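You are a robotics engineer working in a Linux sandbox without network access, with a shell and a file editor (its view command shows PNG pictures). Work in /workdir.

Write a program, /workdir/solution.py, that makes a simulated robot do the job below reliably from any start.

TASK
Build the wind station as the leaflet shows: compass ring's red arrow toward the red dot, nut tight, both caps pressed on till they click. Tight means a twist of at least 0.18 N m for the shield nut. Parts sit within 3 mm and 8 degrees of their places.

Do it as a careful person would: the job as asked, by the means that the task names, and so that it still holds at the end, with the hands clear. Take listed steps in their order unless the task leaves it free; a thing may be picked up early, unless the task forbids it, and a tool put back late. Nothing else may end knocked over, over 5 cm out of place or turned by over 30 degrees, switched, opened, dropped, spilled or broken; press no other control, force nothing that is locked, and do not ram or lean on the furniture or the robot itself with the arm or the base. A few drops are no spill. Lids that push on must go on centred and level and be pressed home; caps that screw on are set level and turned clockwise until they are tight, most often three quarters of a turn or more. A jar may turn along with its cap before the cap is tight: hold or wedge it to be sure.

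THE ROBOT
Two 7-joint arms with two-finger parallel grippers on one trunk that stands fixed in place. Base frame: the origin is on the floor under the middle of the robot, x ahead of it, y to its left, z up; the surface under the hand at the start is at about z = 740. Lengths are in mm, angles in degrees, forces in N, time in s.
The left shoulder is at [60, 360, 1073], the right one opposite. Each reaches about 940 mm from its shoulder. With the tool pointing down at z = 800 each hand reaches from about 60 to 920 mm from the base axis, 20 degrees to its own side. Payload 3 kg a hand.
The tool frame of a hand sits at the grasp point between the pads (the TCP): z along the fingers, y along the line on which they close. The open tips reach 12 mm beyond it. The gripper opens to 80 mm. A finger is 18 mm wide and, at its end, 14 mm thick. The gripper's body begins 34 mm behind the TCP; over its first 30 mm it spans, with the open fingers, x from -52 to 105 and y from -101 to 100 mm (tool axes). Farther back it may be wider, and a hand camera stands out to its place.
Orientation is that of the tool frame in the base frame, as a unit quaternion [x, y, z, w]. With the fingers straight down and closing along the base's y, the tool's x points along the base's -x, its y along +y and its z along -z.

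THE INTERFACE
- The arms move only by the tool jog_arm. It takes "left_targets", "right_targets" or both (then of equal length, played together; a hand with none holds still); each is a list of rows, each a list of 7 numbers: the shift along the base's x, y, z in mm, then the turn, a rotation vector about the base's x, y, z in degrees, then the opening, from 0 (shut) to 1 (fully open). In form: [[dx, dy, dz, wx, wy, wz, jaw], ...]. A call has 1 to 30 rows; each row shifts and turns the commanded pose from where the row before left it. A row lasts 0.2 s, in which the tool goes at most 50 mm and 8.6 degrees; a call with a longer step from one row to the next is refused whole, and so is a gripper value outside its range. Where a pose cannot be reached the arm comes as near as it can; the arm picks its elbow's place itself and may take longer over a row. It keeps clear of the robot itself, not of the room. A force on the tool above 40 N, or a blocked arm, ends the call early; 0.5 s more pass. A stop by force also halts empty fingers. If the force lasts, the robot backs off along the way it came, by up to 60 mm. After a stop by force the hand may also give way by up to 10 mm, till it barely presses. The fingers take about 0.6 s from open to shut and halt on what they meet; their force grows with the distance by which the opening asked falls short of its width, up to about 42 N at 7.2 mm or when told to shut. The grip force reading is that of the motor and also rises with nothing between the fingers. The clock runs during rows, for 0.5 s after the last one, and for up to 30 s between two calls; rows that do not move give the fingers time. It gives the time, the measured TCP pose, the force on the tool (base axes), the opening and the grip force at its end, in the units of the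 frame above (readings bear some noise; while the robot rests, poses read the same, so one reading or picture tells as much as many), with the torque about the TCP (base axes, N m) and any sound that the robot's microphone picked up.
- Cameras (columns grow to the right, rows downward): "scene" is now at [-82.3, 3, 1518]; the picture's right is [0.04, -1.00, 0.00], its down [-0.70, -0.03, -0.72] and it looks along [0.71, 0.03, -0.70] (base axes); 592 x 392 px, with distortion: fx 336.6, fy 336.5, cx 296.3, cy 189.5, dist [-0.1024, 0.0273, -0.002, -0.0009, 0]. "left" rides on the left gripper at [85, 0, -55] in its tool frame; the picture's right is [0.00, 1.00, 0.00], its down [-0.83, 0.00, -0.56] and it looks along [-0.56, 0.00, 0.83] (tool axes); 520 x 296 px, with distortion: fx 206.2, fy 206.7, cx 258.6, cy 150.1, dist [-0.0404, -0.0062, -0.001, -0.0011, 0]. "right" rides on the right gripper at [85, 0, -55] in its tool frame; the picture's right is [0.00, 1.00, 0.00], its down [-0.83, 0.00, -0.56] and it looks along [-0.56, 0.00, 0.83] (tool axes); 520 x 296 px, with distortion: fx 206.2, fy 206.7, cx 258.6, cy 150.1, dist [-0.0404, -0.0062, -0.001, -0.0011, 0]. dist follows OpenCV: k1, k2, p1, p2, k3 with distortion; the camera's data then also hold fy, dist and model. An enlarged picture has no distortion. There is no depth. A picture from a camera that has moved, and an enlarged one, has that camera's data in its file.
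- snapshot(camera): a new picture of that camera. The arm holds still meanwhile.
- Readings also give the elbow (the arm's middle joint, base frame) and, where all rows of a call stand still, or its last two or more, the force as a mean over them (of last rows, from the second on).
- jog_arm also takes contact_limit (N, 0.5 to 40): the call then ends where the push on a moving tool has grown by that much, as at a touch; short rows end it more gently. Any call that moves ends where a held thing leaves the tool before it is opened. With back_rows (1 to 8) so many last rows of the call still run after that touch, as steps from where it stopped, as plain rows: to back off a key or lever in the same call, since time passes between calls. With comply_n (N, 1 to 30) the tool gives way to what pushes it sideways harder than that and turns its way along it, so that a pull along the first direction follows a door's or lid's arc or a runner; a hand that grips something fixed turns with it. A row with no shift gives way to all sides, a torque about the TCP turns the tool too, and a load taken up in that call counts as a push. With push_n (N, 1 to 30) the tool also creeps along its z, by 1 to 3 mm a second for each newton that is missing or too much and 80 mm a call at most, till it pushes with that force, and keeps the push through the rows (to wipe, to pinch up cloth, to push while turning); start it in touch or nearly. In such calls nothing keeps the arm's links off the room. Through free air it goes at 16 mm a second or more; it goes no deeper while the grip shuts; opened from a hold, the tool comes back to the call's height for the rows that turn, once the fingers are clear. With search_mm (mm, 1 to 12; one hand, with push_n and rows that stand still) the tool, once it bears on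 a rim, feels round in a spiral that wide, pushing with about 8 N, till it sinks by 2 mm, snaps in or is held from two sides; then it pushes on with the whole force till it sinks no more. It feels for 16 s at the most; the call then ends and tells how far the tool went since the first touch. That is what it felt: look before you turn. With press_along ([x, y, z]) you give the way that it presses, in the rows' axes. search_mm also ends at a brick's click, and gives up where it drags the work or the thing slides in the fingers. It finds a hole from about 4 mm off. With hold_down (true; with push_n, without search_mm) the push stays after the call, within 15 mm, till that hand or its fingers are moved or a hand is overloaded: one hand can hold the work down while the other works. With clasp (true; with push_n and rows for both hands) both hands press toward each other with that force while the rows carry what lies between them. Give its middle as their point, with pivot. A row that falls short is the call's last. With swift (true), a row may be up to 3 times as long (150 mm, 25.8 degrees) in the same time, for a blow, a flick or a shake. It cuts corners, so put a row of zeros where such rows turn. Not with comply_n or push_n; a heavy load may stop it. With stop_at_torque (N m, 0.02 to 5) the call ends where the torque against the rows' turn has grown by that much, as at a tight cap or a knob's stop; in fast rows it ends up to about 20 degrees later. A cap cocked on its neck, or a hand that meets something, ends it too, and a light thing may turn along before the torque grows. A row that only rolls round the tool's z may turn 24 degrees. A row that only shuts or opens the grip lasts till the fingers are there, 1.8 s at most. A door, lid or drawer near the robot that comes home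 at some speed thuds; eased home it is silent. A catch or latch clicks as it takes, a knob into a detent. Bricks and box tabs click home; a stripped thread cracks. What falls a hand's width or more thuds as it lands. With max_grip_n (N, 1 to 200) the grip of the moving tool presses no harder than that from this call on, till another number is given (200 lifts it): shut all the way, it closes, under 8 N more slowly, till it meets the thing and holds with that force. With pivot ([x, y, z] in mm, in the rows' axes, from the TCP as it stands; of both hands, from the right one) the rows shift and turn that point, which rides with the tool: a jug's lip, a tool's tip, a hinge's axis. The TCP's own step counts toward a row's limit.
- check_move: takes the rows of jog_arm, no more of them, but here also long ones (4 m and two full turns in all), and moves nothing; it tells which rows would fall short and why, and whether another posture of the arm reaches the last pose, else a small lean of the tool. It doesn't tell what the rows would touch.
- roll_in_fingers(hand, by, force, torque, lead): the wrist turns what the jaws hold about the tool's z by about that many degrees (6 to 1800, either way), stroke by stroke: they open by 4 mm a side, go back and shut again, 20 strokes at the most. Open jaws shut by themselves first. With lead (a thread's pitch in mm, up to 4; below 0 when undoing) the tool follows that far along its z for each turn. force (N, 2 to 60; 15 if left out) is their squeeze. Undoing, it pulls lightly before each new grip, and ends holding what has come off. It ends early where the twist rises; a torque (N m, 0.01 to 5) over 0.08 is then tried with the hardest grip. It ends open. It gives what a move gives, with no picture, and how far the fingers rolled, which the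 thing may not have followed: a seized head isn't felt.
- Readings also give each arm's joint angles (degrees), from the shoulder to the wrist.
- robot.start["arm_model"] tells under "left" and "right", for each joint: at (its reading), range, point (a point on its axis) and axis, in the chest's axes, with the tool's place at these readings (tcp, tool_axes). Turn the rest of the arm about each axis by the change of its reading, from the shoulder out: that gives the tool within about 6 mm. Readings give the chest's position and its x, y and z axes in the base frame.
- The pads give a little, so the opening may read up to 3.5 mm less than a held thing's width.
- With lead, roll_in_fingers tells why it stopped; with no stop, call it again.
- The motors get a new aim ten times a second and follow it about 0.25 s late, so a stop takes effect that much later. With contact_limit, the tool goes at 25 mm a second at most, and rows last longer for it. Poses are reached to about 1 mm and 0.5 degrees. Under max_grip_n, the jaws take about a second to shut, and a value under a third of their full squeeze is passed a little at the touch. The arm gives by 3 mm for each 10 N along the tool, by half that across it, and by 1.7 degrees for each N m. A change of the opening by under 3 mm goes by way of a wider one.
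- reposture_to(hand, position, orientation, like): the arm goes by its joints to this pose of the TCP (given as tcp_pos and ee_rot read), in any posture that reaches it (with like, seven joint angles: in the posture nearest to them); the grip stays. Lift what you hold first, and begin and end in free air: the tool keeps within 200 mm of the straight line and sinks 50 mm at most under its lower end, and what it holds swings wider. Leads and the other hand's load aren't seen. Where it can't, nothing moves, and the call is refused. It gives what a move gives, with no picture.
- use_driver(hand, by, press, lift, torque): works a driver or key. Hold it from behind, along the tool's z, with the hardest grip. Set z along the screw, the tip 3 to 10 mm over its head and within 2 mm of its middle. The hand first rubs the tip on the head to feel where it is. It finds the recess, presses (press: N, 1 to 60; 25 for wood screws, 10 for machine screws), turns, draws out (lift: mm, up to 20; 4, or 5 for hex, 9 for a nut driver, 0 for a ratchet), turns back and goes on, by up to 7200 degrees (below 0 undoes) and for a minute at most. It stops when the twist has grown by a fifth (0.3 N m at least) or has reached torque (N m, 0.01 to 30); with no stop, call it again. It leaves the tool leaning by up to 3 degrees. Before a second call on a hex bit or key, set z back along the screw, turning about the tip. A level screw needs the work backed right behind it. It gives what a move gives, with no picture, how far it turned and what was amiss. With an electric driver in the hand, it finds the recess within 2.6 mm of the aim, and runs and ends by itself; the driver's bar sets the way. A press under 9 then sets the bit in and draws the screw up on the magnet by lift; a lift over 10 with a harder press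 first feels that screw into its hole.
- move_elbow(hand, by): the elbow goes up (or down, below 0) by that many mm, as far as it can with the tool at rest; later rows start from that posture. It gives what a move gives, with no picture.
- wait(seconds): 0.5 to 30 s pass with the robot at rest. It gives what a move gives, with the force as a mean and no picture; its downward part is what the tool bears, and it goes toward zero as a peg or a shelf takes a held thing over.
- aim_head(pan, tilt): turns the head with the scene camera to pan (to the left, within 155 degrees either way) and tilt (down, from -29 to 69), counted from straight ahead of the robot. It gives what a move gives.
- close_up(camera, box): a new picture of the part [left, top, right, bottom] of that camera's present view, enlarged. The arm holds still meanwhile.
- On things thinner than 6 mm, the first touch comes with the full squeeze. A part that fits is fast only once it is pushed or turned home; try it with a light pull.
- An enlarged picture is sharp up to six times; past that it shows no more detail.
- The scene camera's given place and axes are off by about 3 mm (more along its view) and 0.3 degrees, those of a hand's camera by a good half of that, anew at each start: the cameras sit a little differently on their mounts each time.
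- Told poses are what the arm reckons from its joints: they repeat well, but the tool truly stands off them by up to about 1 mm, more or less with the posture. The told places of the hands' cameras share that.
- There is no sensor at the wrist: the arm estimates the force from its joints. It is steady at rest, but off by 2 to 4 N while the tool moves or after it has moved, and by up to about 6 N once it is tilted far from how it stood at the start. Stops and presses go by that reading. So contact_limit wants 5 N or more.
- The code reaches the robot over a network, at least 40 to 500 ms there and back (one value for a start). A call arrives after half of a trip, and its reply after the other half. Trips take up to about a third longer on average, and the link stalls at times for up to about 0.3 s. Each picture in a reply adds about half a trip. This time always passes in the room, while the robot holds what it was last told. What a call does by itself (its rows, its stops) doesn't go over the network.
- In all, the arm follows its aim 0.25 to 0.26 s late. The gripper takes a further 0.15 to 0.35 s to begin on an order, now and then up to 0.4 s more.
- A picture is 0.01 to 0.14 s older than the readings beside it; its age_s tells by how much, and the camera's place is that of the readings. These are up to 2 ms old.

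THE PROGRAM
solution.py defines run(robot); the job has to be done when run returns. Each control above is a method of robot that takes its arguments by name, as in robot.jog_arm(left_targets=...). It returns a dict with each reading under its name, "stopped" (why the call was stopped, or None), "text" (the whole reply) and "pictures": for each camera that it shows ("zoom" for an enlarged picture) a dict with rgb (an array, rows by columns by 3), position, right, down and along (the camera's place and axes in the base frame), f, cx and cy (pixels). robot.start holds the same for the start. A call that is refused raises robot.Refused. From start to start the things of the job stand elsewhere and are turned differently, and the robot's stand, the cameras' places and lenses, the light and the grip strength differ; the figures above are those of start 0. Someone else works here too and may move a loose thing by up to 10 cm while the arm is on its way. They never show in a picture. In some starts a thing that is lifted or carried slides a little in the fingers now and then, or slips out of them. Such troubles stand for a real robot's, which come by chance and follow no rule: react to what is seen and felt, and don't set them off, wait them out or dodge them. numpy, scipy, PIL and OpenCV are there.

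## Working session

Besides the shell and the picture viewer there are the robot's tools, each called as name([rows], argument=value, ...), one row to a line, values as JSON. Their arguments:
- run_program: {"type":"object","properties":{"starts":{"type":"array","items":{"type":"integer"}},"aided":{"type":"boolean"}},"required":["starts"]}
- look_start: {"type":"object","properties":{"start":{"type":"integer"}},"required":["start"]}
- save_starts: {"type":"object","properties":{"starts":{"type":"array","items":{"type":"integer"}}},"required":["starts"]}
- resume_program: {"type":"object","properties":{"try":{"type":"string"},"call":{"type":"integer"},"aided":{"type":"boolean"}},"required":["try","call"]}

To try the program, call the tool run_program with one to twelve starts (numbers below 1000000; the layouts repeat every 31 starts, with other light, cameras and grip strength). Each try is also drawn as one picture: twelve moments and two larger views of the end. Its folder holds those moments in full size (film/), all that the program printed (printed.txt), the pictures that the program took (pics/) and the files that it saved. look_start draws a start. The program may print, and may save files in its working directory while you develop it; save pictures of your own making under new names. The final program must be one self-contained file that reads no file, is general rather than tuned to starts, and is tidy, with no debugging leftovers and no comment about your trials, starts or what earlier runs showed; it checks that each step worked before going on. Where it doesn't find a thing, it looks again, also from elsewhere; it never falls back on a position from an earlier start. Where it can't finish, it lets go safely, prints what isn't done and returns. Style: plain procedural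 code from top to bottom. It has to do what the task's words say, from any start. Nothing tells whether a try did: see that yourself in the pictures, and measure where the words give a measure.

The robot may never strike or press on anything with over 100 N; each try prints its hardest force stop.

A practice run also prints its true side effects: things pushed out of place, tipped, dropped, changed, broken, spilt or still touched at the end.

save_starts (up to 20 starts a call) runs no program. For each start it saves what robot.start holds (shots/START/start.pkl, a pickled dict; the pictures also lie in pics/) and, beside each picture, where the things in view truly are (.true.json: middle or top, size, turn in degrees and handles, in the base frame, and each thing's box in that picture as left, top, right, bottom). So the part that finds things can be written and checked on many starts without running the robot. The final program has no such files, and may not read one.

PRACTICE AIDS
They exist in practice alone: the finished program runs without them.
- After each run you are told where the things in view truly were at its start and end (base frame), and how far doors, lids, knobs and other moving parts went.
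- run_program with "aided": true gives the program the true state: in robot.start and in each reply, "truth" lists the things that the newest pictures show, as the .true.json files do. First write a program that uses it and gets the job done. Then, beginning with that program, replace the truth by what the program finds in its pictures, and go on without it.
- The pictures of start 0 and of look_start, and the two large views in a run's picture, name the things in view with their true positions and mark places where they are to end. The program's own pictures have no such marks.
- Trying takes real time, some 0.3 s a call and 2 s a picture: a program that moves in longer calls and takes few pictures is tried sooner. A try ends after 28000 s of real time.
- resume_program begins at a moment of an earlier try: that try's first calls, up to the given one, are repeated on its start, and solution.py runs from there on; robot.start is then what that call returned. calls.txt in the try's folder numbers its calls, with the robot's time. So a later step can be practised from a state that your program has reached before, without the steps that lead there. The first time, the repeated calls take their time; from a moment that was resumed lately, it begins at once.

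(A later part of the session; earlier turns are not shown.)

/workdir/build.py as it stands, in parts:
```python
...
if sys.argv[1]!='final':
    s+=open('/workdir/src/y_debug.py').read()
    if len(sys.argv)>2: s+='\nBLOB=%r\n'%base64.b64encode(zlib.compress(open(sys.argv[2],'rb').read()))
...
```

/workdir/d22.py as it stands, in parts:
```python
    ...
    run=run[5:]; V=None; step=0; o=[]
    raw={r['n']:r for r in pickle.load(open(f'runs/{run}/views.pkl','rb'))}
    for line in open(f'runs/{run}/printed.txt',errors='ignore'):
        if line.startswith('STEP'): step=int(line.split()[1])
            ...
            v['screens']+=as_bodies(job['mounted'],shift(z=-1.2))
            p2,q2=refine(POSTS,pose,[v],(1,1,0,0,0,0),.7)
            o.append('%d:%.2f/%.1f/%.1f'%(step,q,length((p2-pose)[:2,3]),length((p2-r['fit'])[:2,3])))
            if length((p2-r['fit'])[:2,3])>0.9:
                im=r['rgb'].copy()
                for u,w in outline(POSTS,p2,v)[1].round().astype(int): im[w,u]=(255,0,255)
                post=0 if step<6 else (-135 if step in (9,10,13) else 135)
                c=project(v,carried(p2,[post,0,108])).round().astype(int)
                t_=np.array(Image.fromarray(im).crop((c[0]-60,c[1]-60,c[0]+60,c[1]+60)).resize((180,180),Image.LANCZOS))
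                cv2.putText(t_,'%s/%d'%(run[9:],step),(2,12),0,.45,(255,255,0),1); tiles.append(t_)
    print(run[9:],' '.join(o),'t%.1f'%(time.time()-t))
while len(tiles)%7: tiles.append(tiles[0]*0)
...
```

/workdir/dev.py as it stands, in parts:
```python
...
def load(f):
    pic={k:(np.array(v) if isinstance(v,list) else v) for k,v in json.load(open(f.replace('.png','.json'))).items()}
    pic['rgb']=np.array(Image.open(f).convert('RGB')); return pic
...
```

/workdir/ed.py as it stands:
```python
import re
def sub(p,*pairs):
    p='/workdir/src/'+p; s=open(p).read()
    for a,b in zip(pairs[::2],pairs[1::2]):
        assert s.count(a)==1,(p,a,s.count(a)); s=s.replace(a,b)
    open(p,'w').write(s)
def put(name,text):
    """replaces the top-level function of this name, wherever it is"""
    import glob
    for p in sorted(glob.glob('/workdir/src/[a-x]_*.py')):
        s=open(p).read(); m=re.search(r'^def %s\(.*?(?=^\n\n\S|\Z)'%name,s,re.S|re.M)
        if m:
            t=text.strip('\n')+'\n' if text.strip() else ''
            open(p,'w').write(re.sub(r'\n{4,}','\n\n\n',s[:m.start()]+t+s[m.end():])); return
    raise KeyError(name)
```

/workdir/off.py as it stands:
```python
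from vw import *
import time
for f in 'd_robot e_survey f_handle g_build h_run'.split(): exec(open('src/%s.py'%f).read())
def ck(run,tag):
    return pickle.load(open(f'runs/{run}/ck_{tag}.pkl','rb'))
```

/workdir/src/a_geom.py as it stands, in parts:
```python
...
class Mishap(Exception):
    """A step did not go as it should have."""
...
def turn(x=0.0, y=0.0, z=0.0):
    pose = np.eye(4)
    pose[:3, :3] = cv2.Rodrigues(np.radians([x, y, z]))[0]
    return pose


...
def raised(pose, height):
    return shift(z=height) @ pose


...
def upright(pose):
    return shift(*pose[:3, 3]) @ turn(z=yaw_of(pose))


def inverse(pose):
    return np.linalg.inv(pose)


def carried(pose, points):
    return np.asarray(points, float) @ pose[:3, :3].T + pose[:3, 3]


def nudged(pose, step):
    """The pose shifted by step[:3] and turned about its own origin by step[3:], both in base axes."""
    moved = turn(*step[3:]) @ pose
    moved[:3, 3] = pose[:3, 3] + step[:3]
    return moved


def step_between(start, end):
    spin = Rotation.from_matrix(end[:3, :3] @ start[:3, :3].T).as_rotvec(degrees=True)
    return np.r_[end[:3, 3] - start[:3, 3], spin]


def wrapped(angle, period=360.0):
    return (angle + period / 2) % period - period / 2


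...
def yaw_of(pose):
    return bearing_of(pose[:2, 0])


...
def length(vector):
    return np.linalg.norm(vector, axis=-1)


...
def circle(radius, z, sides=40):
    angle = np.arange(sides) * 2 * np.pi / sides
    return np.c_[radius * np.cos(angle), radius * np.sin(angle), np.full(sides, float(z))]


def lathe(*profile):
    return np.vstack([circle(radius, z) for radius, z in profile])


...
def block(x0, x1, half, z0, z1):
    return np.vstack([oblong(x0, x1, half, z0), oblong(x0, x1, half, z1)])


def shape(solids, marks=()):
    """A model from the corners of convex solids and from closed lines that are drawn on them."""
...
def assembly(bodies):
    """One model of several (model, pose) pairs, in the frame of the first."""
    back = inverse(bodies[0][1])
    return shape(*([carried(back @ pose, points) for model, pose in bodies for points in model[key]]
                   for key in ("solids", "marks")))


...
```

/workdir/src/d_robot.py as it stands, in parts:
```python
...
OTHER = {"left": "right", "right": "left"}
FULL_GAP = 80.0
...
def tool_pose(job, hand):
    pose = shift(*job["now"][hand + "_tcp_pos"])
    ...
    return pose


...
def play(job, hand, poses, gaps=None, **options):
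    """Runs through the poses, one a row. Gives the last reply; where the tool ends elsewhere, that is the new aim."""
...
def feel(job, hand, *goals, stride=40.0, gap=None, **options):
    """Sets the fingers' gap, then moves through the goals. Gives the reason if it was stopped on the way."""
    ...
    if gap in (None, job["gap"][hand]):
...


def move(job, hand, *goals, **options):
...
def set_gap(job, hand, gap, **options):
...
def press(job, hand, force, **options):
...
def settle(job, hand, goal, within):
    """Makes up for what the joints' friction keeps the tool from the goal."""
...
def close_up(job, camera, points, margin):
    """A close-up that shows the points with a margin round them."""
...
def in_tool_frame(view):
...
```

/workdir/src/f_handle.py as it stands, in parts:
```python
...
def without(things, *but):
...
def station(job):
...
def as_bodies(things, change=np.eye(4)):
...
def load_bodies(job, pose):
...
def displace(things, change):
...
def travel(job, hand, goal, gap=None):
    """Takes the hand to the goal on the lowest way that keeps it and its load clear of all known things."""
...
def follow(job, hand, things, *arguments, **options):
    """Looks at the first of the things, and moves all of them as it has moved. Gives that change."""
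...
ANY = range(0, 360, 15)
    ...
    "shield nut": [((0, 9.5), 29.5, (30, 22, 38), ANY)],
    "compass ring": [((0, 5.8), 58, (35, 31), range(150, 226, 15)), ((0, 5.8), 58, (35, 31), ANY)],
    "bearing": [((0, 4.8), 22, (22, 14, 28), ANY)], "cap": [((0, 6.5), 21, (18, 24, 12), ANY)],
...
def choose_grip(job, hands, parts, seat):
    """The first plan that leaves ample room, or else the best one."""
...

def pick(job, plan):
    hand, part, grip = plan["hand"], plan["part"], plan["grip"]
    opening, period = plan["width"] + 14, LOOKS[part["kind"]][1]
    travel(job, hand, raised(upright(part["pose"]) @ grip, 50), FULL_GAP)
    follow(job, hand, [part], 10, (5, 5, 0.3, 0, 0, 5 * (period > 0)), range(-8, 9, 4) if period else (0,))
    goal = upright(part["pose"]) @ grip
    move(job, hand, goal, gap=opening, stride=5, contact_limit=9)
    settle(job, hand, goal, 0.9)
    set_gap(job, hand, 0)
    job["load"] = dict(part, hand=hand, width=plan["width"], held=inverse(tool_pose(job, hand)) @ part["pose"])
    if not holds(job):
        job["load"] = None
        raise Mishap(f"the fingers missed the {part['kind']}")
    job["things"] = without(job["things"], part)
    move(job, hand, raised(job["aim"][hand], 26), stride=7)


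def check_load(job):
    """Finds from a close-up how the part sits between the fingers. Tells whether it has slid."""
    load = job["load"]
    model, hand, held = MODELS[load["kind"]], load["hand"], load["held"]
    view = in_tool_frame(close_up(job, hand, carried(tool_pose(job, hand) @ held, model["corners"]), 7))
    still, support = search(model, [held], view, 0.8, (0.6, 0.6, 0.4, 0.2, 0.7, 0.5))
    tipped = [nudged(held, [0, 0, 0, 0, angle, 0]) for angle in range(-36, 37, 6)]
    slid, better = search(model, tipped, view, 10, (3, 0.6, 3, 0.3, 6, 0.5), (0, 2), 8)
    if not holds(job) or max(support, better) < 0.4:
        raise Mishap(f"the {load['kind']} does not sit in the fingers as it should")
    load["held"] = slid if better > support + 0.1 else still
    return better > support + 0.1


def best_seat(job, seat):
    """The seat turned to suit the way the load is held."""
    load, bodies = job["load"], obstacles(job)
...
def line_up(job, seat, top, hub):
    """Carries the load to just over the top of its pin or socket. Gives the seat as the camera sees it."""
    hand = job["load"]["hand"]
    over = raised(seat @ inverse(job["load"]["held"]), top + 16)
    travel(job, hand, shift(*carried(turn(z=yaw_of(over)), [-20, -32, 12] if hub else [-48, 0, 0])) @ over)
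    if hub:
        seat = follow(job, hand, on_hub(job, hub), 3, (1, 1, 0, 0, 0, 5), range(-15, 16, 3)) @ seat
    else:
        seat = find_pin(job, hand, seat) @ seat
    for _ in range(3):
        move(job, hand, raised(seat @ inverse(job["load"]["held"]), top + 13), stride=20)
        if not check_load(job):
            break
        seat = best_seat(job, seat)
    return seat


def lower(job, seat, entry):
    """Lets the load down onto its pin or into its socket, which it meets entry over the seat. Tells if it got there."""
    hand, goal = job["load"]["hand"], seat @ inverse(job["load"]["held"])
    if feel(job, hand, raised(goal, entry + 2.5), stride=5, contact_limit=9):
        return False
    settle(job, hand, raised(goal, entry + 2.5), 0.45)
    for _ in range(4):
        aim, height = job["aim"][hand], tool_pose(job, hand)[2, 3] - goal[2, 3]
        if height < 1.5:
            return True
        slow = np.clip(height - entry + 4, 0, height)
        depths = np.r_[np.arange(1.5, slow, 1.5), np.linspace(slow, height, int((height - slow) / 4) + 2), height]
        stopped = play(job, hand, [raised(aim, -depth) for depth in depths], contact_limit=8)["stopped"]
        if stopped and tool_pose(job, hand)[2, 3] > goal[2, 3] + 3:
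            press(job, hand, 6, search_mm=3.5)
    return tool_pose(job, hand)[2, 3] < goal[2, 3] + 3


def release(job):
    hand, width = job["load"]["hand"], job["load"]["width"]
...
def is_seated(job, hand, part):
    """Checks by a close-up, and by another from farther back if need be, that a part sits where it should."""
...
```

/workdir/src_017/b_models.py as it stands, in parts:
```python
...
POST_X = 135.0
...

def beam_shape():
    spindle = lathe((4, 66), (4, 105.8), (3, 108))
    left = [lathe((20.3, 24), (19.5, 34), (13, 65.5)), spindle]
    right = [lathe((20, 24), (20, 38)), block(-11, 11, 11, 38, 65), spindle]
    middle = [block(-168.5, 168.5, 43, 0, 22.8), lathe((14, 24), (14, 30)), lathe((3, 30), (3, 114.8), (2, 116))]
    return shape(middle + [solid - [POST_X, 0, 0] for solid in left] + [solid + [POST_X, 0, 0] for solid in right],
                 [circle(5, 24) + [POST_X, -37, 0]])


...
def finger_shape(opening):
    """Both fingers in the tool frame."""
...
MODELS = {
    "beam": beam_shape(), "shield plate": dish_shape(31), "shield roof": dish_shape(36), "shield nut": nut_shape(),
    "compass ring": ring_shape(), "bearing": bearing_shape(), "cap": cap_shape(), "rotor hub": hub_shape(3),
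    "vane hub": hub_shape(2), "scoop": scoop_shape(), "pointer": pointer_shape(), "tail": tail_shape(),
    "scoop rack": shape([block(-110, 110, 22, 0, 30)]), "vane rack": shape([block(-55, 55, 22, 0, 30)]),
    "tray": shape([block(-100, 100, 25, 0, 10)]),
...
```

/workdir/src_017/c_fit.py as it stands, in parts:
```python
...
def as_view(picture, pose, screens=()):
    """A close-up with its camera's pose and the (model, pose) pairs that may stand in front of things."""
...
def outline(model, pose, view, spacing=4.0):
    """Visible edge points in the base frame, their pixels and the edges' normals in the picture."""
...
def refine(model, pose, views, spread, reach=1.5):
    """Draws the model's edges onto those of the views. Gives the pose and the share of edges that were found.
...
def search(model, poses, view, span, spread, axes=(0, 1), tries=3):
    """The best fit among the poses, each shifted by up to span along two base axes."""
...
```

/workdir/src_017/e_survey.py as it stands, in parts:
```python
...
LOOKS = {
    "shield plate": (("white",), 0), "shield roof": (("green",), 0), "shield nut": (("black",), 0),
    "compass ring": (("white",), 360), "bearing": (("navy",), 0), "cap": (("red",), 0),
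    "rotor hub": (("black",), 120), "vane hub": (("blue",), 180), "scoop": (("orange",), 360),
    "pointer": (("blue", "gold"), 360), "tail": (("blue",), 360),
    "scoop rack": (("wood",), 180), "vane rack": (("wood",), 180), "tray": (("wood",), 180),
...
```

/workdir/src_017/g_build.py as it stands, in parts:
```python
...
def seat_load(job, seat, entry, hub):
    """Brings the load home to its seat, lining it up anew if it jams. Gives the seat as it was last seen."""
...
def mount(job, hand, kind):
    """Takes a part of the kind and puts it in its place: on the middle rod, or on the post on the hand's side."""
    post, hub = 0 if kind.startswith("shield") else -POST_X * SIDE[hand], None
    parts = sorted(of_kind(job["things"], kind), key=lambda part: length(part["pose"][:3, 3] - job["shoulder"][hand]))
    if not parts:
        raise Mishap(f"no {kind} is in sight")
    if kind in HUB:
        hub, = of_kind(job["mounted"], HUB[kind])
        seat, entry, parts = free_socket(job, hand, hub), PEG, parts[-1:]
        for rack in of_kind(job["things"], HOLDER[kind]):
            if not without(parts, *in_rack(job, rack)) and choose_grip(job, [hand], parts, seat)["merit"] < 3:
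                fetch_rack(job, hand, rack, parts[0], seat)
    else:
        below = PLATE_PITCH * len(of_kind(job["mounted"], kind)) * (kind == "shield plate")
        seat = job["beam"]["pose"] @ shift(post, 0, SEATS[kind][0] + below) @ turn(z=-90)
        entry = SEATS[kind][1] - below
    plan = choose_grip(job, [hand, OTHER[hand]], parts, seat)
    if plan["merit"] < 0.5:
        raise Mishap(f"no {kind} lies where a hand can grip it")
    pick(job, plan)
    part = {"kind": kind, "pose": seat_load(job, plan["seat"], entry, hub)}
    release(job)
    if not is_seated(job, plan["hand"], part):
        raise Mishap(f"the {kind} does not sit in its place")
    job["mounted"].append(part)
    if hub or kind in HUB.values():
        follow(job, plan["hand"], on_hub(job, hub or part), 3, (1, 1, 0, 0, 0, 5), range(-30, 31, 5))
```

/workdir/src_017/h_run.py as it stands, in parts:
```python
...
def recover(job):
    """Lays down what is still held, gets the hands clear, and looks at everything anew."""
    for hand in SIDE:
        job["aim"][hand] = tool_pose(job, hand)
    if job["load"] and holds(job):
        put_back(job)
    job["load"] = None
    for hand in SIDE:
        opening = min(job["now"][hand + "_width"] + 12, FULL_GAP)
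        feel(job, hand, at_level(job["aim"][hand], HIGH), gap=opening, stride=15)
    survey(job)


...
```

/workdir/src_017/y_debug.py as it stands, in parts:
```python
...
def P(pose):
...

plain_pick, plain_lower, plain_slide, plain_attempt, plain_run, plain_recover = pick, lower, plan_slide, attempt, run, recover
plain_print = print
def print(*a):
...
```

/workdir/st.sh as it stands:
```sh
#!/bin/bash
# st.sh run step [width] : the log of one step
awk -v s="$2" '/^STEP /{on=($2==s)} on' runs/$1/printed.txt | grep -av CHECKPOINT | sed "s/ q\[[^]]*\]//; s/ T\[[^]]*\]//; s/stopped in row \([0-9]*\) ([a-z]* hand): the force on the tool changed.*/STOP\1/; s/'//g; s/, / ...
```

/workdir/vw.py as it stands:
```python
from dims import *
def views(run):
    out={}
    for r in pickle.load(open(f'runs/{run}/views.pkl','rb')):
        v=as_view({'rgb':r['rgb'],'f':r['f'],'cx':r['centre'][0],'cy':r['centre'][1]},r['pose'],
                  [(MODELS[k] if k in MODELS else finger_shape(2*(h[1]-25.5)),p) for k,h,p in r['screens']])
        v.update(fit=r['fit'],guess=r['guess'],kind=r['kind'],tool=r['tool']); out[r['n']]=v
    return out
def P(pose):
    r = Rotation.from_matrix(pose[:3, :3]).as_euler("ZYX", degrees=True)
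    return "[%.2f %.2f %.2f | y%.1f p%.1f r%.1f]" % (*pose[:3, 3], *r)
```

View /tmp/m.png

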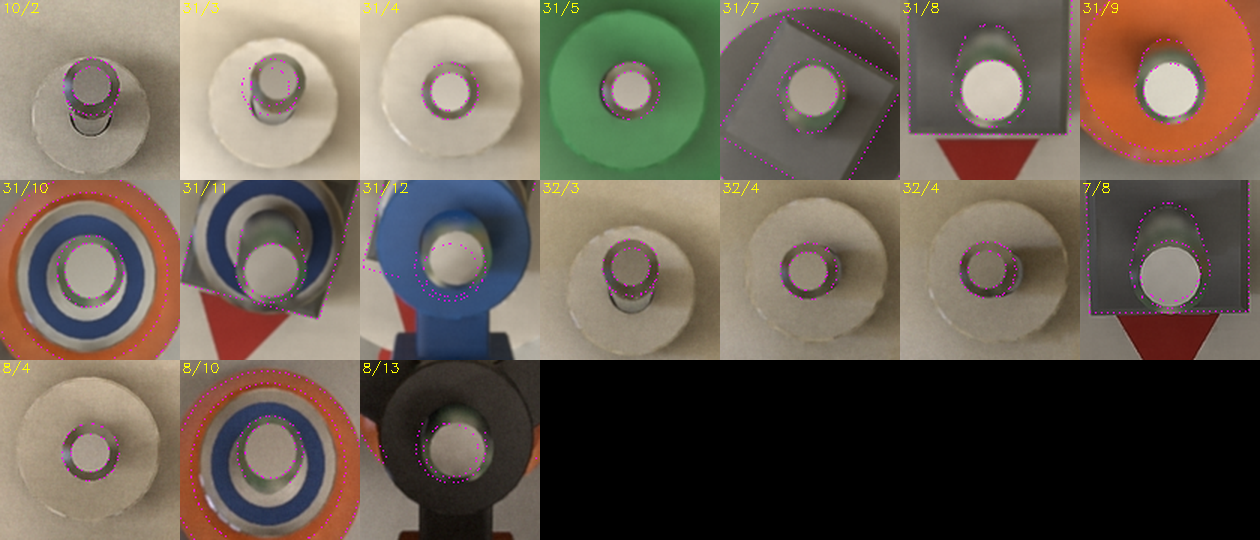

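```bash
cd /workdir && python3 - <<'E'
s=open('d22.py').read()
s=s.replace("p2,q2=refine(POSTS,pose,[v],(1,1,0,0,0,0),.7)","""post=0 if step<6 else (-135 if step in (9,10,13) else 135)
            TIP=shape([lathe((4,100),(4,105.8),(3,108))+[post,0,0] if post else lathe((3,109),(3,114.8),(2,116))])
            TIP['sharp']=TIP['sharp']&(TIP['corners'][TIP['edges']][:,:,2].min(1)>TIP['low'][2]+1)
            TIP=shape([lathe((4,66),(4,105.8),(3,108))+[post,0,0] if post else lathe((3,30),(3,114.8),(2,116))])
            p2,q2=search(TIP,[pose],v,2,(1,1,0,0,0,0))""")
s=s.replace("o.append('%d:%.2f/%.1f/%.1f'%(step,q,","o.append('%d:%.2f/%.1f/%.1f'%(step,q2,")
s=s.replace("if length((p2-r['fit'])[:2,3])>0.9:","if length((p2-r['fit'])[:2,3])>1.1 or length((p2-pose)[:2,3])>0.7:").replace("outline(POSTS,p2,v)","outline(TIP,p2,v)")
open('d22.py','w').write(s)
E
python3 d22.py
```

```text
10 1:0.70/0.1/0.4 2:0.74/0.5/1.8 3:0.74/0.5/0.5 4:0.78/0.5/0.5 5:0.80/0.4/0.4 7:0.74/0.1/0.3 8:0.78/0.1/0.1 9:0.83/0.0/0.3 10:0.82/0.3/0.1 11:0.76/0.1/0.2 12:0.82/0.1/0.1 13:0.77/0.1/0.3 t0.7
11 1:0.77/0.1/0.1 2:0.75/0.5/0.2 3:0.73/0.0/0.2 4:0.79/0.4/0.1 5:0.82/0.5/0.1 7:0.75/0.1/0.3 8:0.84/0.6/0.2 9:0.84/0.2/0.1 10:0.80/0.1/0.1 11:0.83/0.3/0.2 12:0.78/0.3/0.1 13:0.81/0.4/0.1 t1.1
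2 1:0.72/0.0/0.1 2:0.71/0.2/0.2 3:0.79/0.0/0.2 4:0.77/0.3/0.2 5:0.81/0.1/0.2 7:0.78/0.0/0.0 8:0.74/0.4/0.2 9:0.83/0.0/0.6 10:0.83/0.1/0.2 11:0.80/0.3/0.7 12:0.77/0.1/0.1 13:0.80/0.2/0.7 t1.0
31 1:0.75/0.3/0.8 2:0.79/0.9/1.1 3:0.78/0.8/1.2 4:0.81/0.3/1.0 5:0.82/1.0/1.0 7:0.79/0.2/1.5 8:0.72/0.5/1.3 9:0.79/0.1/1.5 10:0.80/0.2/1.0 11:0.77/0.4/1.2 12:0.75/1.4/0.5 13:0.74/0.9/1.1 t1.0
32 1:0.73/0.1/0.2 2:0.72/0.1/0.3 3:0.74/0.4/4.9 4:0.77/0.2/6.1 4:0.71/0.1/5.7 t0.4
34 1:0.66/0.1/0.1 2:0.70/0.1/0.1 3:0.72/0.1/0.1 4:0.73/0.0/0.1 5:0.80/0.2/0.1 7:0.69/0.2/0.4 8:0.78/0.3/0.3 9:0.81/0.1/0.6 10:0.82/0.1/0.3 11:0.77/0.4/0.7 12:0.81/0.1/0.1 13:0.76/0.3/0.4 t1.0
35 1:0.72/0.2/0.0 2:0.71/0.5/0.0 3:0.72/0.5/0.0 4:0.79/0.2/0.0 5:0.79/0.2/0.0 7:0.72/0.1/0.5 7:0.71/0.2/0.5 7:0.62/0.1/0.4 7:0.78/0.1/0.4 8:0.70/0.6/0.2 9:0.80/0.0/0.5 10:0.79/0.2/0.3 11:0.75/0.4/0.5 12:0.76/0.1/0.8 13:0.77/0.4/0.6 t0.8
5 1:0.72/0.0/0.2 2:0.71/0.4/0.4 3:0.73/0.3/0.4 4:0.79/0.5/0.4 5:0.81/0.5/0.4 7:0.72/0.0/0.2 8:0.78/0.4/0.0 9:0.81/0.0/0.1 10:0.80/0.2/0.1 11:0.84/0.3/0.2 12:0.82/0.2/0.2 13:0.81/0.2/0.1 t1.0
6 1:0.76/0.0/0.1 2:0.79/0.3/0.2 3:0.73/0.3/0.3 4:0.78/0.3/0.3 5:0.82/0.4/0.3 7:0.76/0.0/0.1 8:0.80/0.2/0.2 9:0.83/0.0/0.7 10:0.83/0.1/0.1 11:0.78/0.1/0.5 12:0.81/0.2/0.0 13:0.79/0.2/0.5 t1.1
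7 1:0.72/0.2/0.3 2:0.75/0.1/0.1 3:0.77/0.7/0.1 4:0.82/0.3/0.2 5:0.80/0.3/0.1 7:0.78/0.2/0.9 8:0.79/0.5/0.8 9:0.75/0.1/0.3 10:0.81/0.2/0.2 11:0.76/0.4/0.3 12:0.82/0.4/0.1 13:0.75/0.1/0.7 t1.0
8 1:0.68/0.0/0.2 2:0.74/0.3/0.4 3:0.78/0.4/0.4 4:0.76/0.3/4.9 5:0.82/0.4/0.3 7:0.72/0.1/0.7 8:0.75/0.1/0.3 9:0.80/0.1/0.5 10:0.81/0.2/1.1 11:0.76/0.1/0.8 12:0.82/0.1/0.2 13:0.78/0.6/1.8 t1.1
9 1:0.74/0.1/0.0 2:0.77/0.2/0.1 3:0.75/0.2/0.1 4:0.75/0.3/0.1 5:0.82/0.4/0.1 7:0.79/0.0/0.1 8:0.78/0.1/0.1 9:0.83/0.0/0.2 10:0.77/0.2/0.1 11:0.78/0.1/0.5 12:0.83/0.1/0.0 13:0.80/0.4/0.3 t1.3
```

View /tmp/m.png

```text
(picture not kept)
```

```bash
cd /workdir && diff -rq src src_017; grep -n "def find_pin" -A16 src/f_handle.py | head -20; for r in runs/017_*; do echo -n "${r:14} "; ./st.sh ${r:5} 7 200 | grep -a "PLAN\|PART\|FIT .* compass\| w5[0-9]" | sed 's/.* \(w5[0-9.]*\) .*/\1/; s/FIT [0-9]* compass ring \([0-9.]*\) .* d=/\1/; s/PLAN right compass ring \([0-9.]*\) \[[^|]*| \([^ ]*\) [^]]*\] \[[^|]*| \([^ ]*\) .*/P \1 \2 \3/' | uniq | tr '\n' ' ' | cut -c1-420; echo; done
```

```text
Files src/a_geom.py and src_017/a_geom.py differ
Files src/d_robot.py and src_017/d_robot.py differ
Files src/f_handle.py and src_017/f_handle.py differ
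232:def find_pin(job, hand, seat):
233-    """Moves the station to where a close-up shows the pin of the seat. Gives that change."""
234-    beam = job["beam"]["pose"]
235-    post = carried(inverse(beam), seat[:3, 3])[0]
236-    view = close_up(job, hand, carried(beam, block(post - 12, post + 12, 12, 70, 108)), 10)
237-    view["screens"] += load_bodies(job, view["tool"])
238-    pose, support = search(assembly(as_bodies(station(job))), [beam], view, 8, (5, 5, 0, 0, 0, 0))
239-    if support < 0.33:
240-        raise Mishap("the base is not where it was")
241-    view["screens"] += as_bodies(job["mounted"], shift(z=-1.2))
242-    change = refine(MODELS["beam"], pose, [view], (1, 1, 0, 0, 0, 0.3), 0.8)[0] @ inverse(beam)
243-    displace(station(job), change)
244-    return change
245-
246-
247-def line_up(job, seat, top, hub):
248-    """Carries the load to just over the top of its pin or socket. Gives the seat as the camera sees it."""
10 P 7.1 y-103.1 y29.4 0.91[3.0,2.1,0.1,0.0,0.0,-0.3] none w55.8 0.87[-0.5,-0.2,0.3,0.0,0.0,-0.2] none 0.87[-0.5,-0.2,0.4,0.0,-0.1,-0.2] none w55.8 PART [0.4,-0.2,0.6,-0.2,-0.1,-0.4] 0.80[0.1,-0.1,-1.4,-0.1,0.3,-0.2] none 

11 P 6.9 y-122.8 y29.8 0.96[-1.7,0.2,-0.1,0.0,0.0,0.0] none w55.8 0.87[-0.4,-0.1,-0.1,-0.0,0.1,-0.1] none 0.88[-0.6,-0.1,0.0,-0.0,-0.2,-0.1] none w55.8 PART [-0.4,0.2,0.7,0.2,0.0,-0.1] 0.86[-0.6,-0.2,-1.5,-0.3,0.3,0.0] none 

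2 P 6.0 y128.1 y-60.2 0.91[1.6,0.2,0.1,0.0,0.0,-0.2] none w56.4 0.90[0.1,-0.0,0.0,0.1,0.3,-0.2] none 0.90[0.1,-0.0,-0.0,0.1,0.5,-0.1] none w56.4 PART [0.5,0.2,0.2,0.0,0.0,0.1] 0.82[0.4,0.2,-2.0,-0.5,0.0,0.1] none 

31 P 7.1 y-104.7 y29.8 0.92[3.3,-2.5,-0.1,0.0,0.0,0.3] none w56.0 0.87[-0.3,0.2,0.5,-0.1,-0.0,0.2] none 0.87[-0.4,0.2,0.5,-0.1,-0.2,0.2] none w56.0 PART [-0.1,-0.7,0.1,0.1,0.0,0.0] 0.85[0.1,-0.2,-2.1,-0.1,0.3,0.2] none 

32 
34 P 6.9 y-129.4 y14.1 0.97[-4.0,-0.6,0.2,0.0,0.0,-0.1] none w57.0 0.86[-0.4,0.8,-0.1,0.1,0.0,-0.0] none 0.86[-0.6,0.7,-0.0,0.1,-0.3,0.0] none w57.0 PART [-0.2,0.2,0.6,-0.0,0.1,-0.0] 0.86[0.3,0.2,-1.4,-0.1,0.3,-0.1] none 

35 P 6.9 y-126.3 y15.0 0.94[-2.2,1.4,0.2,0.0,0.0,-0.4] none w57.4 w56.5 0.49[-0.6,-0.3,0.2,-0.0,-0.3,0.2] none 0.50[-1.0,-0.3,0.4,-0.0,-1.1,0.2] none w56.5 w55.9 w56.1 w55.9 w56.1 PART [3.5,0.6,23.9,0.5,-0.9,3.5] w56.1 0.33[-0.9,-0.3,0.3,-0.0,-0.5,-0.0] none 0.51[-1.5,-0.3,-2.2,0.0,-16.5,0.0] none w56.1 0.50[0.1,0.0,-0.0,0.0,-0.1,0.0] none 0.50[0.0,0.0,-0.0,0.0,-1.2,-0.0] none w55.9 w55.8 PART [-6.8,-1.7,23.0,0.8,-1.7,3

5 P 7.0 y-117.9 y29.7 0.91[2.1,0.5,0.1,0.0,0.0,-0.2] none w55.8 0.86[-0.1,-0.2,0.2,-0.0,0.2,-0.1] none 0.86[-0.1,-0.2,0.2,-0.1,0.2,-0.1] none w55.8 PART [0.2,-0.1,0.6,0.2,0.4,0.1] 0.83[-0.0,0.0,-1.5,-0.2,0.2,0.1] none 

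6 P 6.8 y-145.4 y29.8 0.94[-1.7,-0.2,0.1,0.0,0.0,0.1] none w55.9 w55.5 0.33[1.0,0.4,0.2,0.0,-0.1,-0.1] none 0.65[-0.5,0.4,2.6,0.6,0.9,-0.9] none w55.5 0.69[0.0,0.0,0.0,0.2,0.3,-0.3] none 0.74[0.1,-0.0,-0.0,0.4,0.5,-0.2] none w55.5 PART [0.5,-0.5,1.4,-0.4,0.0,0.1] 0.86[0.6,0.2,-1.6,-0.2,0.2,-0.1] none 

7 P 6.9 y-126.2 y29.8 0.90[3.7,-2.1,-0.3,0.0,0.0,0.4] none w55.5 0.90[-0.6,-0.3,-0.4,0.2,0.3,-0.3] none 0.90[-0.7,-0.3,-0.4,0.2,0.3,-0.3] none w55.5 PART [-0.2,0.3,0.1,-0.0,-0.2,-0.4] 0.88[0.1,-0.1,-2.1,-0.1,-0.1,-0.3] none 

8 P 6.9 y-128.5 y-0.1 0.92[-1.7,1.2,0.3,0.0,0.0,-0.3] none w57.3 0.86[-0.3,-0.1,0.6,-0.0,0.2,-0.0] none 0.87[-0.5,-0.1,0.7,0.0,-0.1,-0.0] none w57.3 PART [0.8,-0.4,1.1,-0.2,-0.2,-0.3] 0.80[0.4,-0.5,-0.8,0.1,0.2,-0.4] none 

9 P 7.0 y-118.1 y29.8 0.97[-3.5,-1.3,0.2,0.0,0.0,-0.1] none w55.8 0.88[-0.6,-0.1,0.1,0.1,0.3,-0.4] none 0.89[-0.7,-0.1,0.1,0.1,0.2,-0.3] none w55.8 PART [0.2,0.6,0.0,0.1,-0.1,0.3] 0.84[0.2,0.5,-1.8,-0.2,0.1,0.3] none 
```

```bash
cd /workdir && python3 - <<'E'
from ed import *
put('beam_shape','''
def post_solids(x):
    """The post that stands at x on the beam; its pin comes last."""
    spindle = lathe((4, 66), (4, 105.8), (3, 108))
    solids = {-POST_X: [lathe((20.3, 24), (19.5, 34), (13, 65.5)), spindle],
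              0: [lathe((14, 24), (14, 30)), lathe((3, 30), (3, 114.8), (2, 116))],
              POST_X: [lathe((20, 24), (20, 38)), block(-11, 11, 11, 38, 65), spindle]}
    return [solid + [x, 0, 0] for solid in solids[x]]


def beam_shape():
    posts = [solid for x in (-POST_X, 0, POST_X) for solid in post_solids(x)]
    return shape([block(-168.5, 168.5, 43, 0, 22.8)] + posts, [circle(5, 24) + [POST_X, -37, 0]])
''')
put('find_pin','''
def find_pin(job, hand, seat):
    """Moves the station to where a close-up shows the pin of the seat. Gives that change."""
    beam = job["beam"]["pose"]
    x = POST_X * round(carried(inverse(beam), seat[:3, 3])[0] / POST_X)
    view = close_up(job, hand, carried(beam, block(x - 12, x + 12, 12, 70, 108)), 10)
    view["screens"] += load_bodies(job, view["tool"])
    post = assembly([(shape(post_solids(x)), beam)] + as_bodies(job["mounted"]))
    pose, rough = search(post, [beam], view, 8, (5, 5, 0, 0, 0, 0))
    view["screens"] += as_bodies(job["mounted"], raised(pose, -1.2) @ inverse(beam))
    pose, fine = search(shape(post_solids(x)[-1:]), [pose], view, 2, (1, 1, 0, 0, 0, 0))
    if min(rough, fine) < 0.33:
        raise Mishap("the base is not where it was")
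    displace(station(job), pose @ inverse(beam))
    return pose @ inverse(beam)
''')
E
cat > d23.py <<'E'
from off import *
import re,glob
for run in sorted(glob.glob('runs/017_*')):
    run=run[5:]; step=0; o=[]
    raw={r['n']:r for r in pickle.load(open(f'runs/{run}/views.pkl','rb'))}
    last=None
    for line in open(f'runs/{run}/printed.txt',errors='ignore'):
        if line.startswith('STEP'): step=int(line.split()[1])
        if line.startswith('PLAN'): k=0
        m=re.match(r'\s+FIT (\d+) (compass ring|rotor hub|vane hub)',line)
        if m and step in (7,10,11):
            k+=1
            if k>2: continue
            r=raw[int(m[1])]; model=MODELS[m[2]]; per=LOOKS[m[2]][1]
            v=as_view({'rgb':r['rgb'],'f':r['f'],'cx':r['centre'][0],'cy':r['centre'][1]},r['pose'],[(MODELS[k] if k in MODELS else finger_shape(2*(h[1]-25.5)),p) for k,h,p in r['screens']])
            t=time.time()
            if k==1:
                p,q=search(model,[r['guess']@turn(z=a) for a in range(2,per,5)],v,10,(5,5,.3,0,0,5),tries=5)
                o.append('%s %.2f/%.0f'%(m[2][0],q,wrapped(yaw_of(p)-yaw_of(r['fit']),per)))
                if per==360: o.append('(%.2f)'%max(refine(model,p@turn(z=a),[v],(1,1,.3,0,0,2))[1] for a in (90,180,270)))
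            else:
                held=r['guess']@turn(z=9*(run[9:]!='35'))
                p,q=search(model,[nudged(held,[0,0,0,0,a,0])@turn(z=s) for a in range(-36,37,6) for s in range(-18,19,6)],v,10,(3,.6,3,2,6,2),(0,2),8)
                o.append('%.2f %s t%.0f'%(q,step_between(np.eye(4),inverse(r['fit'])@p).round(1).tolist(),time.time()-t))
    print(run[9:],' '.join(o).replace(', ',','))
E
python3 d23.py
```

```text
10 c 0.91/-0 (0.75) 0.87 [-0.0,0.0,-0.0,0.0,0.0,-0.0] t3 r 0.86/0 0.72 [-0.1,0.0,-0.1,0.2,0.4,-0.4] t5 v 0.90/-0 0.86 [-0.0,-0.0,0.0,-0.1,0.1,0.0] t2
11 c 0.96/-0 (0.80) 0.88 [0.1,0.1,-0.2,0.2,-0.1,0.0] t3 r 0.85/0 0.77 [0.0,0.1,0.1,-0.1,0.3,-0.4] t4 v 0.93/-0 0.89 [0.0,0.0,-0.1,0.1,-0.0,0.0] t2
2 c 0.91/0 (0.75) 0.90 [-0.0,0.0,0.0,0.0,0.2,-0.0] t2 r 0.84/0 0.80 [-0.2,0.1,-0.1,0.5,0.5,-0.6] t3 v 0.91/0 0.65 [0.1,-0.1,-0.1,0.0,-0.1,0.2] t2
31 c 0.92/-0 (0.77) 0.87 [-0.0,0.0,-0.0,0.1,0.1,-0.0] t3 r 0.70/0 0.71 [0.1,0.1,-0.1,0.3,-0.3,-0.6] t3 v 0.87/0 0.77 [0.0,-0.2,-0.1,-0.5,0.0,0.1] t2
32 
34 c 0.97/-0 (0.81) 0.85 [-0.1,-0.1,0.1,-0.4,0.1,0.0] t3 r 0.77/0 0.65 [-0.2,0.0,-0.2,0.1,0.5,-0.5] t3 v 0.92/0 0.80 [-0.1,-0.1,0.1,-0.4,0.1,-0.1] t2
35 c 0.94/0 (0.78) 0.81 [0.1,-0.0,0.1,-0.2,0.5,-5.4] t2 c 0.95/0 (0.78) c 0.94/0 (0.78) 0.82 [-0.0,-0.0,0.0,-0.1,-0.1,0.1] t2 r 0.87/0 0.73 [0.1,0.1,-0.1,0.3,0.0,0.1] t3 v 0.91/0 0.85 [0.2,-0.1,-0.2,-0.3,-0.1,-0.0] t2
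5 c 0.91/0 (0.76) 0.87 [0.0,0.0,-0.0,0.1,0.0,-0.0] t2 r 0.85/0 0.79 [0.1,-0.1,-0.0,-0.3,-0.2,0.4] t3 v 0.91/-0 v 0.90/0 0.63 [0.9,0.1,-3.4,-0.2,0.8,-1.2] t3
6 c 0.93/0 (0.77) 0.91 [0.1,-0.5,-3.0,-3.1,0.3,1.3] t3 r 0.79/0 0.77 [-0.1,0.1,-0.0,0.1,0.3,-0.4] t4 v 0.92/-0 0.84 [0.9,0.1,-2.4,-0.1,0.6,0.0] t3
7 c 0.90/-0 (0.75) 0.90 [0.0,-0.0,0.0,-0.3,-0.1,0.0] t2 r 0.75/0 0.69 [0.2,-0.2,-0.2,-0.2,-0.6,0.3] t3 v 0.85/0 0.82 [0.1,0.0,-0.1,0.1,-0.0,0.2] t2
8 c 0.92/-0 (0.77) 0.87 [0.1,0.0,-0.1,-0.0,-0.1,-0.0] t3 r 0.80/0 0.71 [-0.0,0.1,0.0,0.2,0.1,-0.3] t4 v 0.93/0 0.84 [0.3,0.0,-0.3,0.1,-0.2,0.1] t2
9 c 0.97/-0 (0.81) 0.89 [0.0,-0.0,-0.0,-0.1,-0.1,0.1] t2 r 0.83/0 0.77 [0.1,-0.1,-0.1,-0.2,-0.5,0.4] t4 v 0.95/0 0.87 [0.2,-0.0,-0.2,-0.1,-0.0,0.0] t2
```

```bash
cd /workdir && python3 - <<'E'
from ed import *
sub('f_handle.py',
'''    "compass ring": [((0, 5.8), 58, (35, 31), range(150, 226, 15)), ((0, 5.8), 58, (35, 31), ANY)],''',
'''    "compass ring": [((0, 5.8), 58, (35, 31), turns) for turns in ([210], [90, 150, 270], ANY)],''')
put('holds','''
def holds(job, load):
    return 0.93 * load["width"] - 3.5 < job["now"][load["hand"] + "_width"] < load["width"] + 2


def grasp(job, hand, part, goal, width):
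    """Brings the open fingers to the goal, shuts them on the part and makes it the load."""
    move(job, hand, goal, gap=width + 14, stride=5, contact_limit=9)
    settle(job, hand, goal, 0.9)
    set_gap(job, hand, 0)
    load = dict(part, hand=hand, width=width, held=inverse(tool_pose(job, hand)) @ part["pose"])
    if not holds(job, load):
        raise Mishap(f"the fingers missed the {part['kind']}")
    job["load"], job["things"] = load, without(job["things"], part)
''')
put('pick','''
def pick(job, hand, parts, seat):
    """Takes one of the parts, by choice with this hand. Gives the seat, turned to suit the grip."""
    period = LOOKS[parts[0]["kind"]][1]
    for _ in range(3):
        plan = choose_grip(job, [hand, OTHER[hand]], parts, seat)
        hand, part = plan["hand"], plan["part"]
        if plan["merit"] < 0.5:
            raise Mishap(f"no {part['kind']} lies where a hand can grip it")
        travel(job, hand, raised(upright(part["pose"]) @ plan["grip"], 50), FULL_GAP)
        change = follow(job, hand, [part], 10, (5, 5, 0.3, 0, 0, 5 * (period > 0)), range(0, max(period, 1), 4))
        if abs(yaw_of(change)) < 10:
            break
    grasp(job, hand, part, upright(part["pose"]) @ plan["grip"], plan["width"])
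    move(job, hand, raised(job["aim"][hand], 26), stride=7)
    return plan["seat"]
''')
put('check_load','''
def check_load(job):
    """Finds from a close-up how the part sits between the fingers. Tells whether it has slid."""
    load = job["load"]
    model, hand, held = MODELS[load["kind"]], load["hand"], load["held"]
    view = in_tool_frame(close_up(job, hand, carried(tool_pose(job, hand) @ held, model["corners"]), 7))
    still, support = search(model, [held], view, 0.8, (0.6, 0.6, 0.4, 0.2, 0.7, 0.5))
    rolls = load["kind"] in ("compass ring", "rotor hub", "vane hub")
    poses = [nudged(held, [0, 0, 0, 0, tip, 0]) @ turn(z=roll)
             for tip in range(-36, 37, 6) for roll in range(-18 * rolls, 18 * rolls + 1, 6)]
    slid, better = search(model, poses, view, 10, (3, 0.6, 3, 1, 6, 1), (0, 2), 8)
    if not holds(job, load) or max(support, better) < 0.4:
        raise Mishap(f"the {load['kind']} does not sit in the fingers as it should")
    load["held"] = slid if better > support + 0.1 else still
    return better > support + 0.1
''')
put('lower','''
def lower(job, seat, entry):
    """Lets the load down onto its pin or into its socket, met at entry over the seat. Tells whether it got there."""
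    hand, goal = job["load"]["hand"], seat @ inverse(job["load"]["held"])
    if feel(job, hand, raised(goal, entry + 2.5), stride=5, contact_limit=9):
        return False
    settle(job, hand, raised(goal, entry + 2.5), 0.45)
    for searches in range(4):
        aim, off = job["aim"][hand], (tool_pose(job, hand) - goal)[:3, 3]
        if off[2] < 1.5 or length(off[:2]) > 6:
            break
        slow = np.clip(off[2] - entry + 4, 0, off[2])
        depths = np.r_[np.arange(1.5, slow, 1.5), np.linspace(slow, off[2], int((off[2] - slow) / 4) + 2), off[2]]
        stopped = play(job, hand, [raised(aim, -depth) for depth in depths], contact_limit=8)["stopped"]
        if stopped and searches < 2 and tool_pose(job, hand)[2, 3] > goal[2, 3] + 3:
            press(job, hand, 6, search_mm=3.5)
    off = (tool_pose(job, hand) - goal)[:3, 3]
    return off[2] < 3 and length(off[:2]) < 6
''')
sub('h_run.py','job["load"] and holds(job):','job["load"] and holds(job, job["load"]):')
sub('g_build.py','''    plan = choose_grip(job, [hand, OTHER[hand]], parts, seat)
    if plan["merit"] < 0.5:
        raise Mishap(f"no {kind} lies where a hand can grip it")
    pick(job, plan)
    part = {"kind": kind, "pose": seat_load(job, plan["seat"], entry, hub)}
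    release(job)
    if not is_seated(job, plan["hand"], part):''','''    seat = pick(job, hand, parts, seat)
    hand = job["load"]["hand"]
    part = {"kind": kind, "pose": seat_load(job, seat, entry, hub)}
    release(job)
    if not is_seated(job, hand, part):''','follow(job, plan["hand"], on_hub','follow(job, hand, on_hub')
sub('y_debug.py','''def pick(job, plan):
    print("PLAN", plan["hand"], plan["part"]["kind"], round(plan["merit"], 1), P(plan["part"]["pose"] @ plan["grip"]), P(plan["seat"] @ plan["grip"]))
    return plain_pick(job, plan)''','''def grasp(job, hand, part, goal, width):
    print("PLAN", hand, part["kind"], P(goal), "w", width, "grip", P(inverse(part["pose"]) @ goal))
    return plain_pick(job, hand, part, goal, width)''','= pick, lower,','= grasp, lower,')
E
python3 - <<'E'
import pickle
t=pickle.load(open('/workdir/runs/017_start32/truth.pkl','rb'))
print(len(t) if t else t)
if t: print(t[-1][2][:4])
s=pickle.load(open('/workdir/shots/2/start.pkl','rb')); print(s.keys()); print(s['arm_model']['left'])
E
ls /workdir/shots/2/pics; head -c 900 /workdir/shots/2/pics/000_scene.true.json; grep -a "leaves\|left the\|thud\|slip" -h /workdir/runs/017_*/printed.txt | cut -c1-260 | head
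```

```text
48
[{'name': 'spindle bearing', 'centre': [596.0, 71.0, 753.0], 'size': [22.0, 21.0, 7.0], 'yaw': -85.0, 'tilt': 0, 'foot_top_z': [750.0, 757.0]}, {'name': 'spindle bearing', 'centre': [600.0, 21.0, 753.0], 'size': [22.0, 21.0, 7.0], 'yaw': -85.0, 'tilt': 0, 'foot_top_z': [750.0, 757.0]}, {'name': 'rotor hub', 'centre': [613.0, 167.0, 752.0], 'size': [58.0, 67.0, 24.0], 'yaw': -85.0, 'tilt': 0, 'foot_top_z': [740.0, 764.0]}, {'name': 'wind scoop', 'centre': [665.0, 311.0, 775.0], 'size': [74.0, 26.0, 43.0], 'yaw': 83.0, 'tilt': 3, 'foot_top_z': [751.0, 798.0]}]
dict_keys(['stopped', 'text', 'clock', 'left_tcp_pos', 'left_ee_rot', 'left_force', 'left_wrist_torque', 'left_width', 'left_grip_force', 'left_joint angles', 'left_elbow', 'right_tcp_pos', 'right_ee_rot', 'right_force', 'right_wrist_torque', 'right_width', 'right_grip_force', 'right_joint angles', 'right_elbow', 'chest position', 'chest axes', 'head pan, tilt', 'pictures', 'arm_model'])
{'at': [18.06, 9.47, 4.74, 118.86, -1.0, 51.7, 23.34], 'range': [[-164.0, 164.0], [-99.0, 99.0], [-164.0, 164.0], [6.0, 174.0], [-164.0, 164.0], [-33.0, 179.0], [-209.0, 119.0]], 'point': [[60.0, 360.0, 0.0], [60.0, 360.0, 0.0], [109.4, 343.9, 311.7], [184.4, 312.3, 298.2], [508.6, 173.8, 125.0], [508.6, 173.8, 125.0], [589.4, 139.0, 18.0]], 'axis': [[0.0, 0.0, -1.0], [0.31, 0.9507, 0.0], [-0.1564, 0.051, -0.9864], [0.3865, 0.9222, -0.0136], [-0.7206, 0.3111, 0.6196], [0.3964, 0.9181, 0.0], [-0.0002, 0.0001, 1.0]], 'slides': [False, False, False, False, False, False, False], 'tcp': [589.5, 138.9, -82.0], 'tool_axes': [[-1.0, 0.0002, -0.0002], [0.0002, 1.0, -0.0001], [0.0002, -0.0001, -1.0]]}
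000_left.json
000_left.png
000_left.true.json
000_right.json
000_right.png
000_right.true.json
000_scene.json
000_scene.png
000_scene.true.json
{"time_s": 0.0, "things": [{"name": "spindle bearing", "centre": [622.0, 71.0, 753.0], "size": [22.0, 21.0, 7.0], "yaw": -84.0, "tilt": 0, "foot_top_z": [750.0, 757.0], "box": [263, 218, 270, 225]}, {"name": "spindle bearing", "centre": [628.0, 21.0, 753.0], "size": [22.0, 21.0, 7.0], "yaw": -84.0, "tilt": 0, "foot_top_z": [750.0, 757.0], "box": [280, 216, 287, 223]}, {"name": "rotor hub", "centre": [673.0, 156.0, 752.0], "size": [58.0, 67.0, 24.0], "yaw": -75.0, "tilt": 0, "foot_top_z": [740.0, 764.0], "box": [229, 202, 249, 221]}, {"name": "wind scoop", "centre": [637.0, 278.0, 775.0], "size": [74.0, 26.0, 43.0], "yaw": 105.0, "tilt": 3, "foot_top_z": [751.0, 798.0], "box": [184, 210, 210, 223]}, {"name": "wind scoop", "centre": [709.0, 298.0, 775.0], "size": [74.0, 26.0, 43.0], "yaw": 105.0, "tilt": 3, "foot_top_z": [751.0, 798.0], "box": [183, 193, 207, 206]}, {"name": "wind scoop",   476.3 r jog [629.2, 19.8, 791.4] F[-0.2, -0.5, 0.9] T[-0.04, 0.14, -0.1] w0.0 g29 q[53, 47, -18, 96, -15, 38, -82]  stopped in row 2 (right hand): the held thing left the tool; the commanded 
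Trouble: a move of the right hand was stopped in row 2 (right hand): the held thing left the tool; the commanded pose is now the measured one
 TROUBLES [(4, 'the shield roof is not where it was'), (8, 'a move of the right hand was stopped in row 2 (right hand): the held thing left the tool; the commanded pose i')] step 22
  699.0 r jog [665.7, -196.4, 808.9] F[0.6, -0.9, 0.3] T[0.05, -0.1, -0.16] w0.0 g22 q[30, 45, -13, 91, -9, 64, -56]  stopped in row 7 (right hand): the held thing left the tool; the commanded 
Trouble: a move of the right hand was stopped in row 7 (right hand): the held thing left the tool; the commanded pose is now the measured one
 TROUBLES [(6, 'row 1 steps farther than a row can; nothing moved'), (7, 'the compass ring does not go down to its seat'), (7, 'a move of the right hand was stopped in row 7 (right hand): the held thing left the tool; the commanded pose i')] step 22
  720.2 r jog [750.8, -214.8, 864.7] F[0.4, -0.8, 1.2] T[0.22, 0.26, 0.04] w0.0 g30 q[-8, 39, 21, 101, -33, 30, -139]  stopped in row 12 (right hand): the held thing left the tool; the commanded
Trouble: a move of the right hand was stopped in row 12 (right hand): the held thing left the tool; the commanded pose is now the measured one
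 TROUBLES [(4, 'the fingers missed the shield roof'), (11, 'a move of the right hand was stopped in row 12 (right hand): the held thing left the tool; the commanded pose ')] step 22
```

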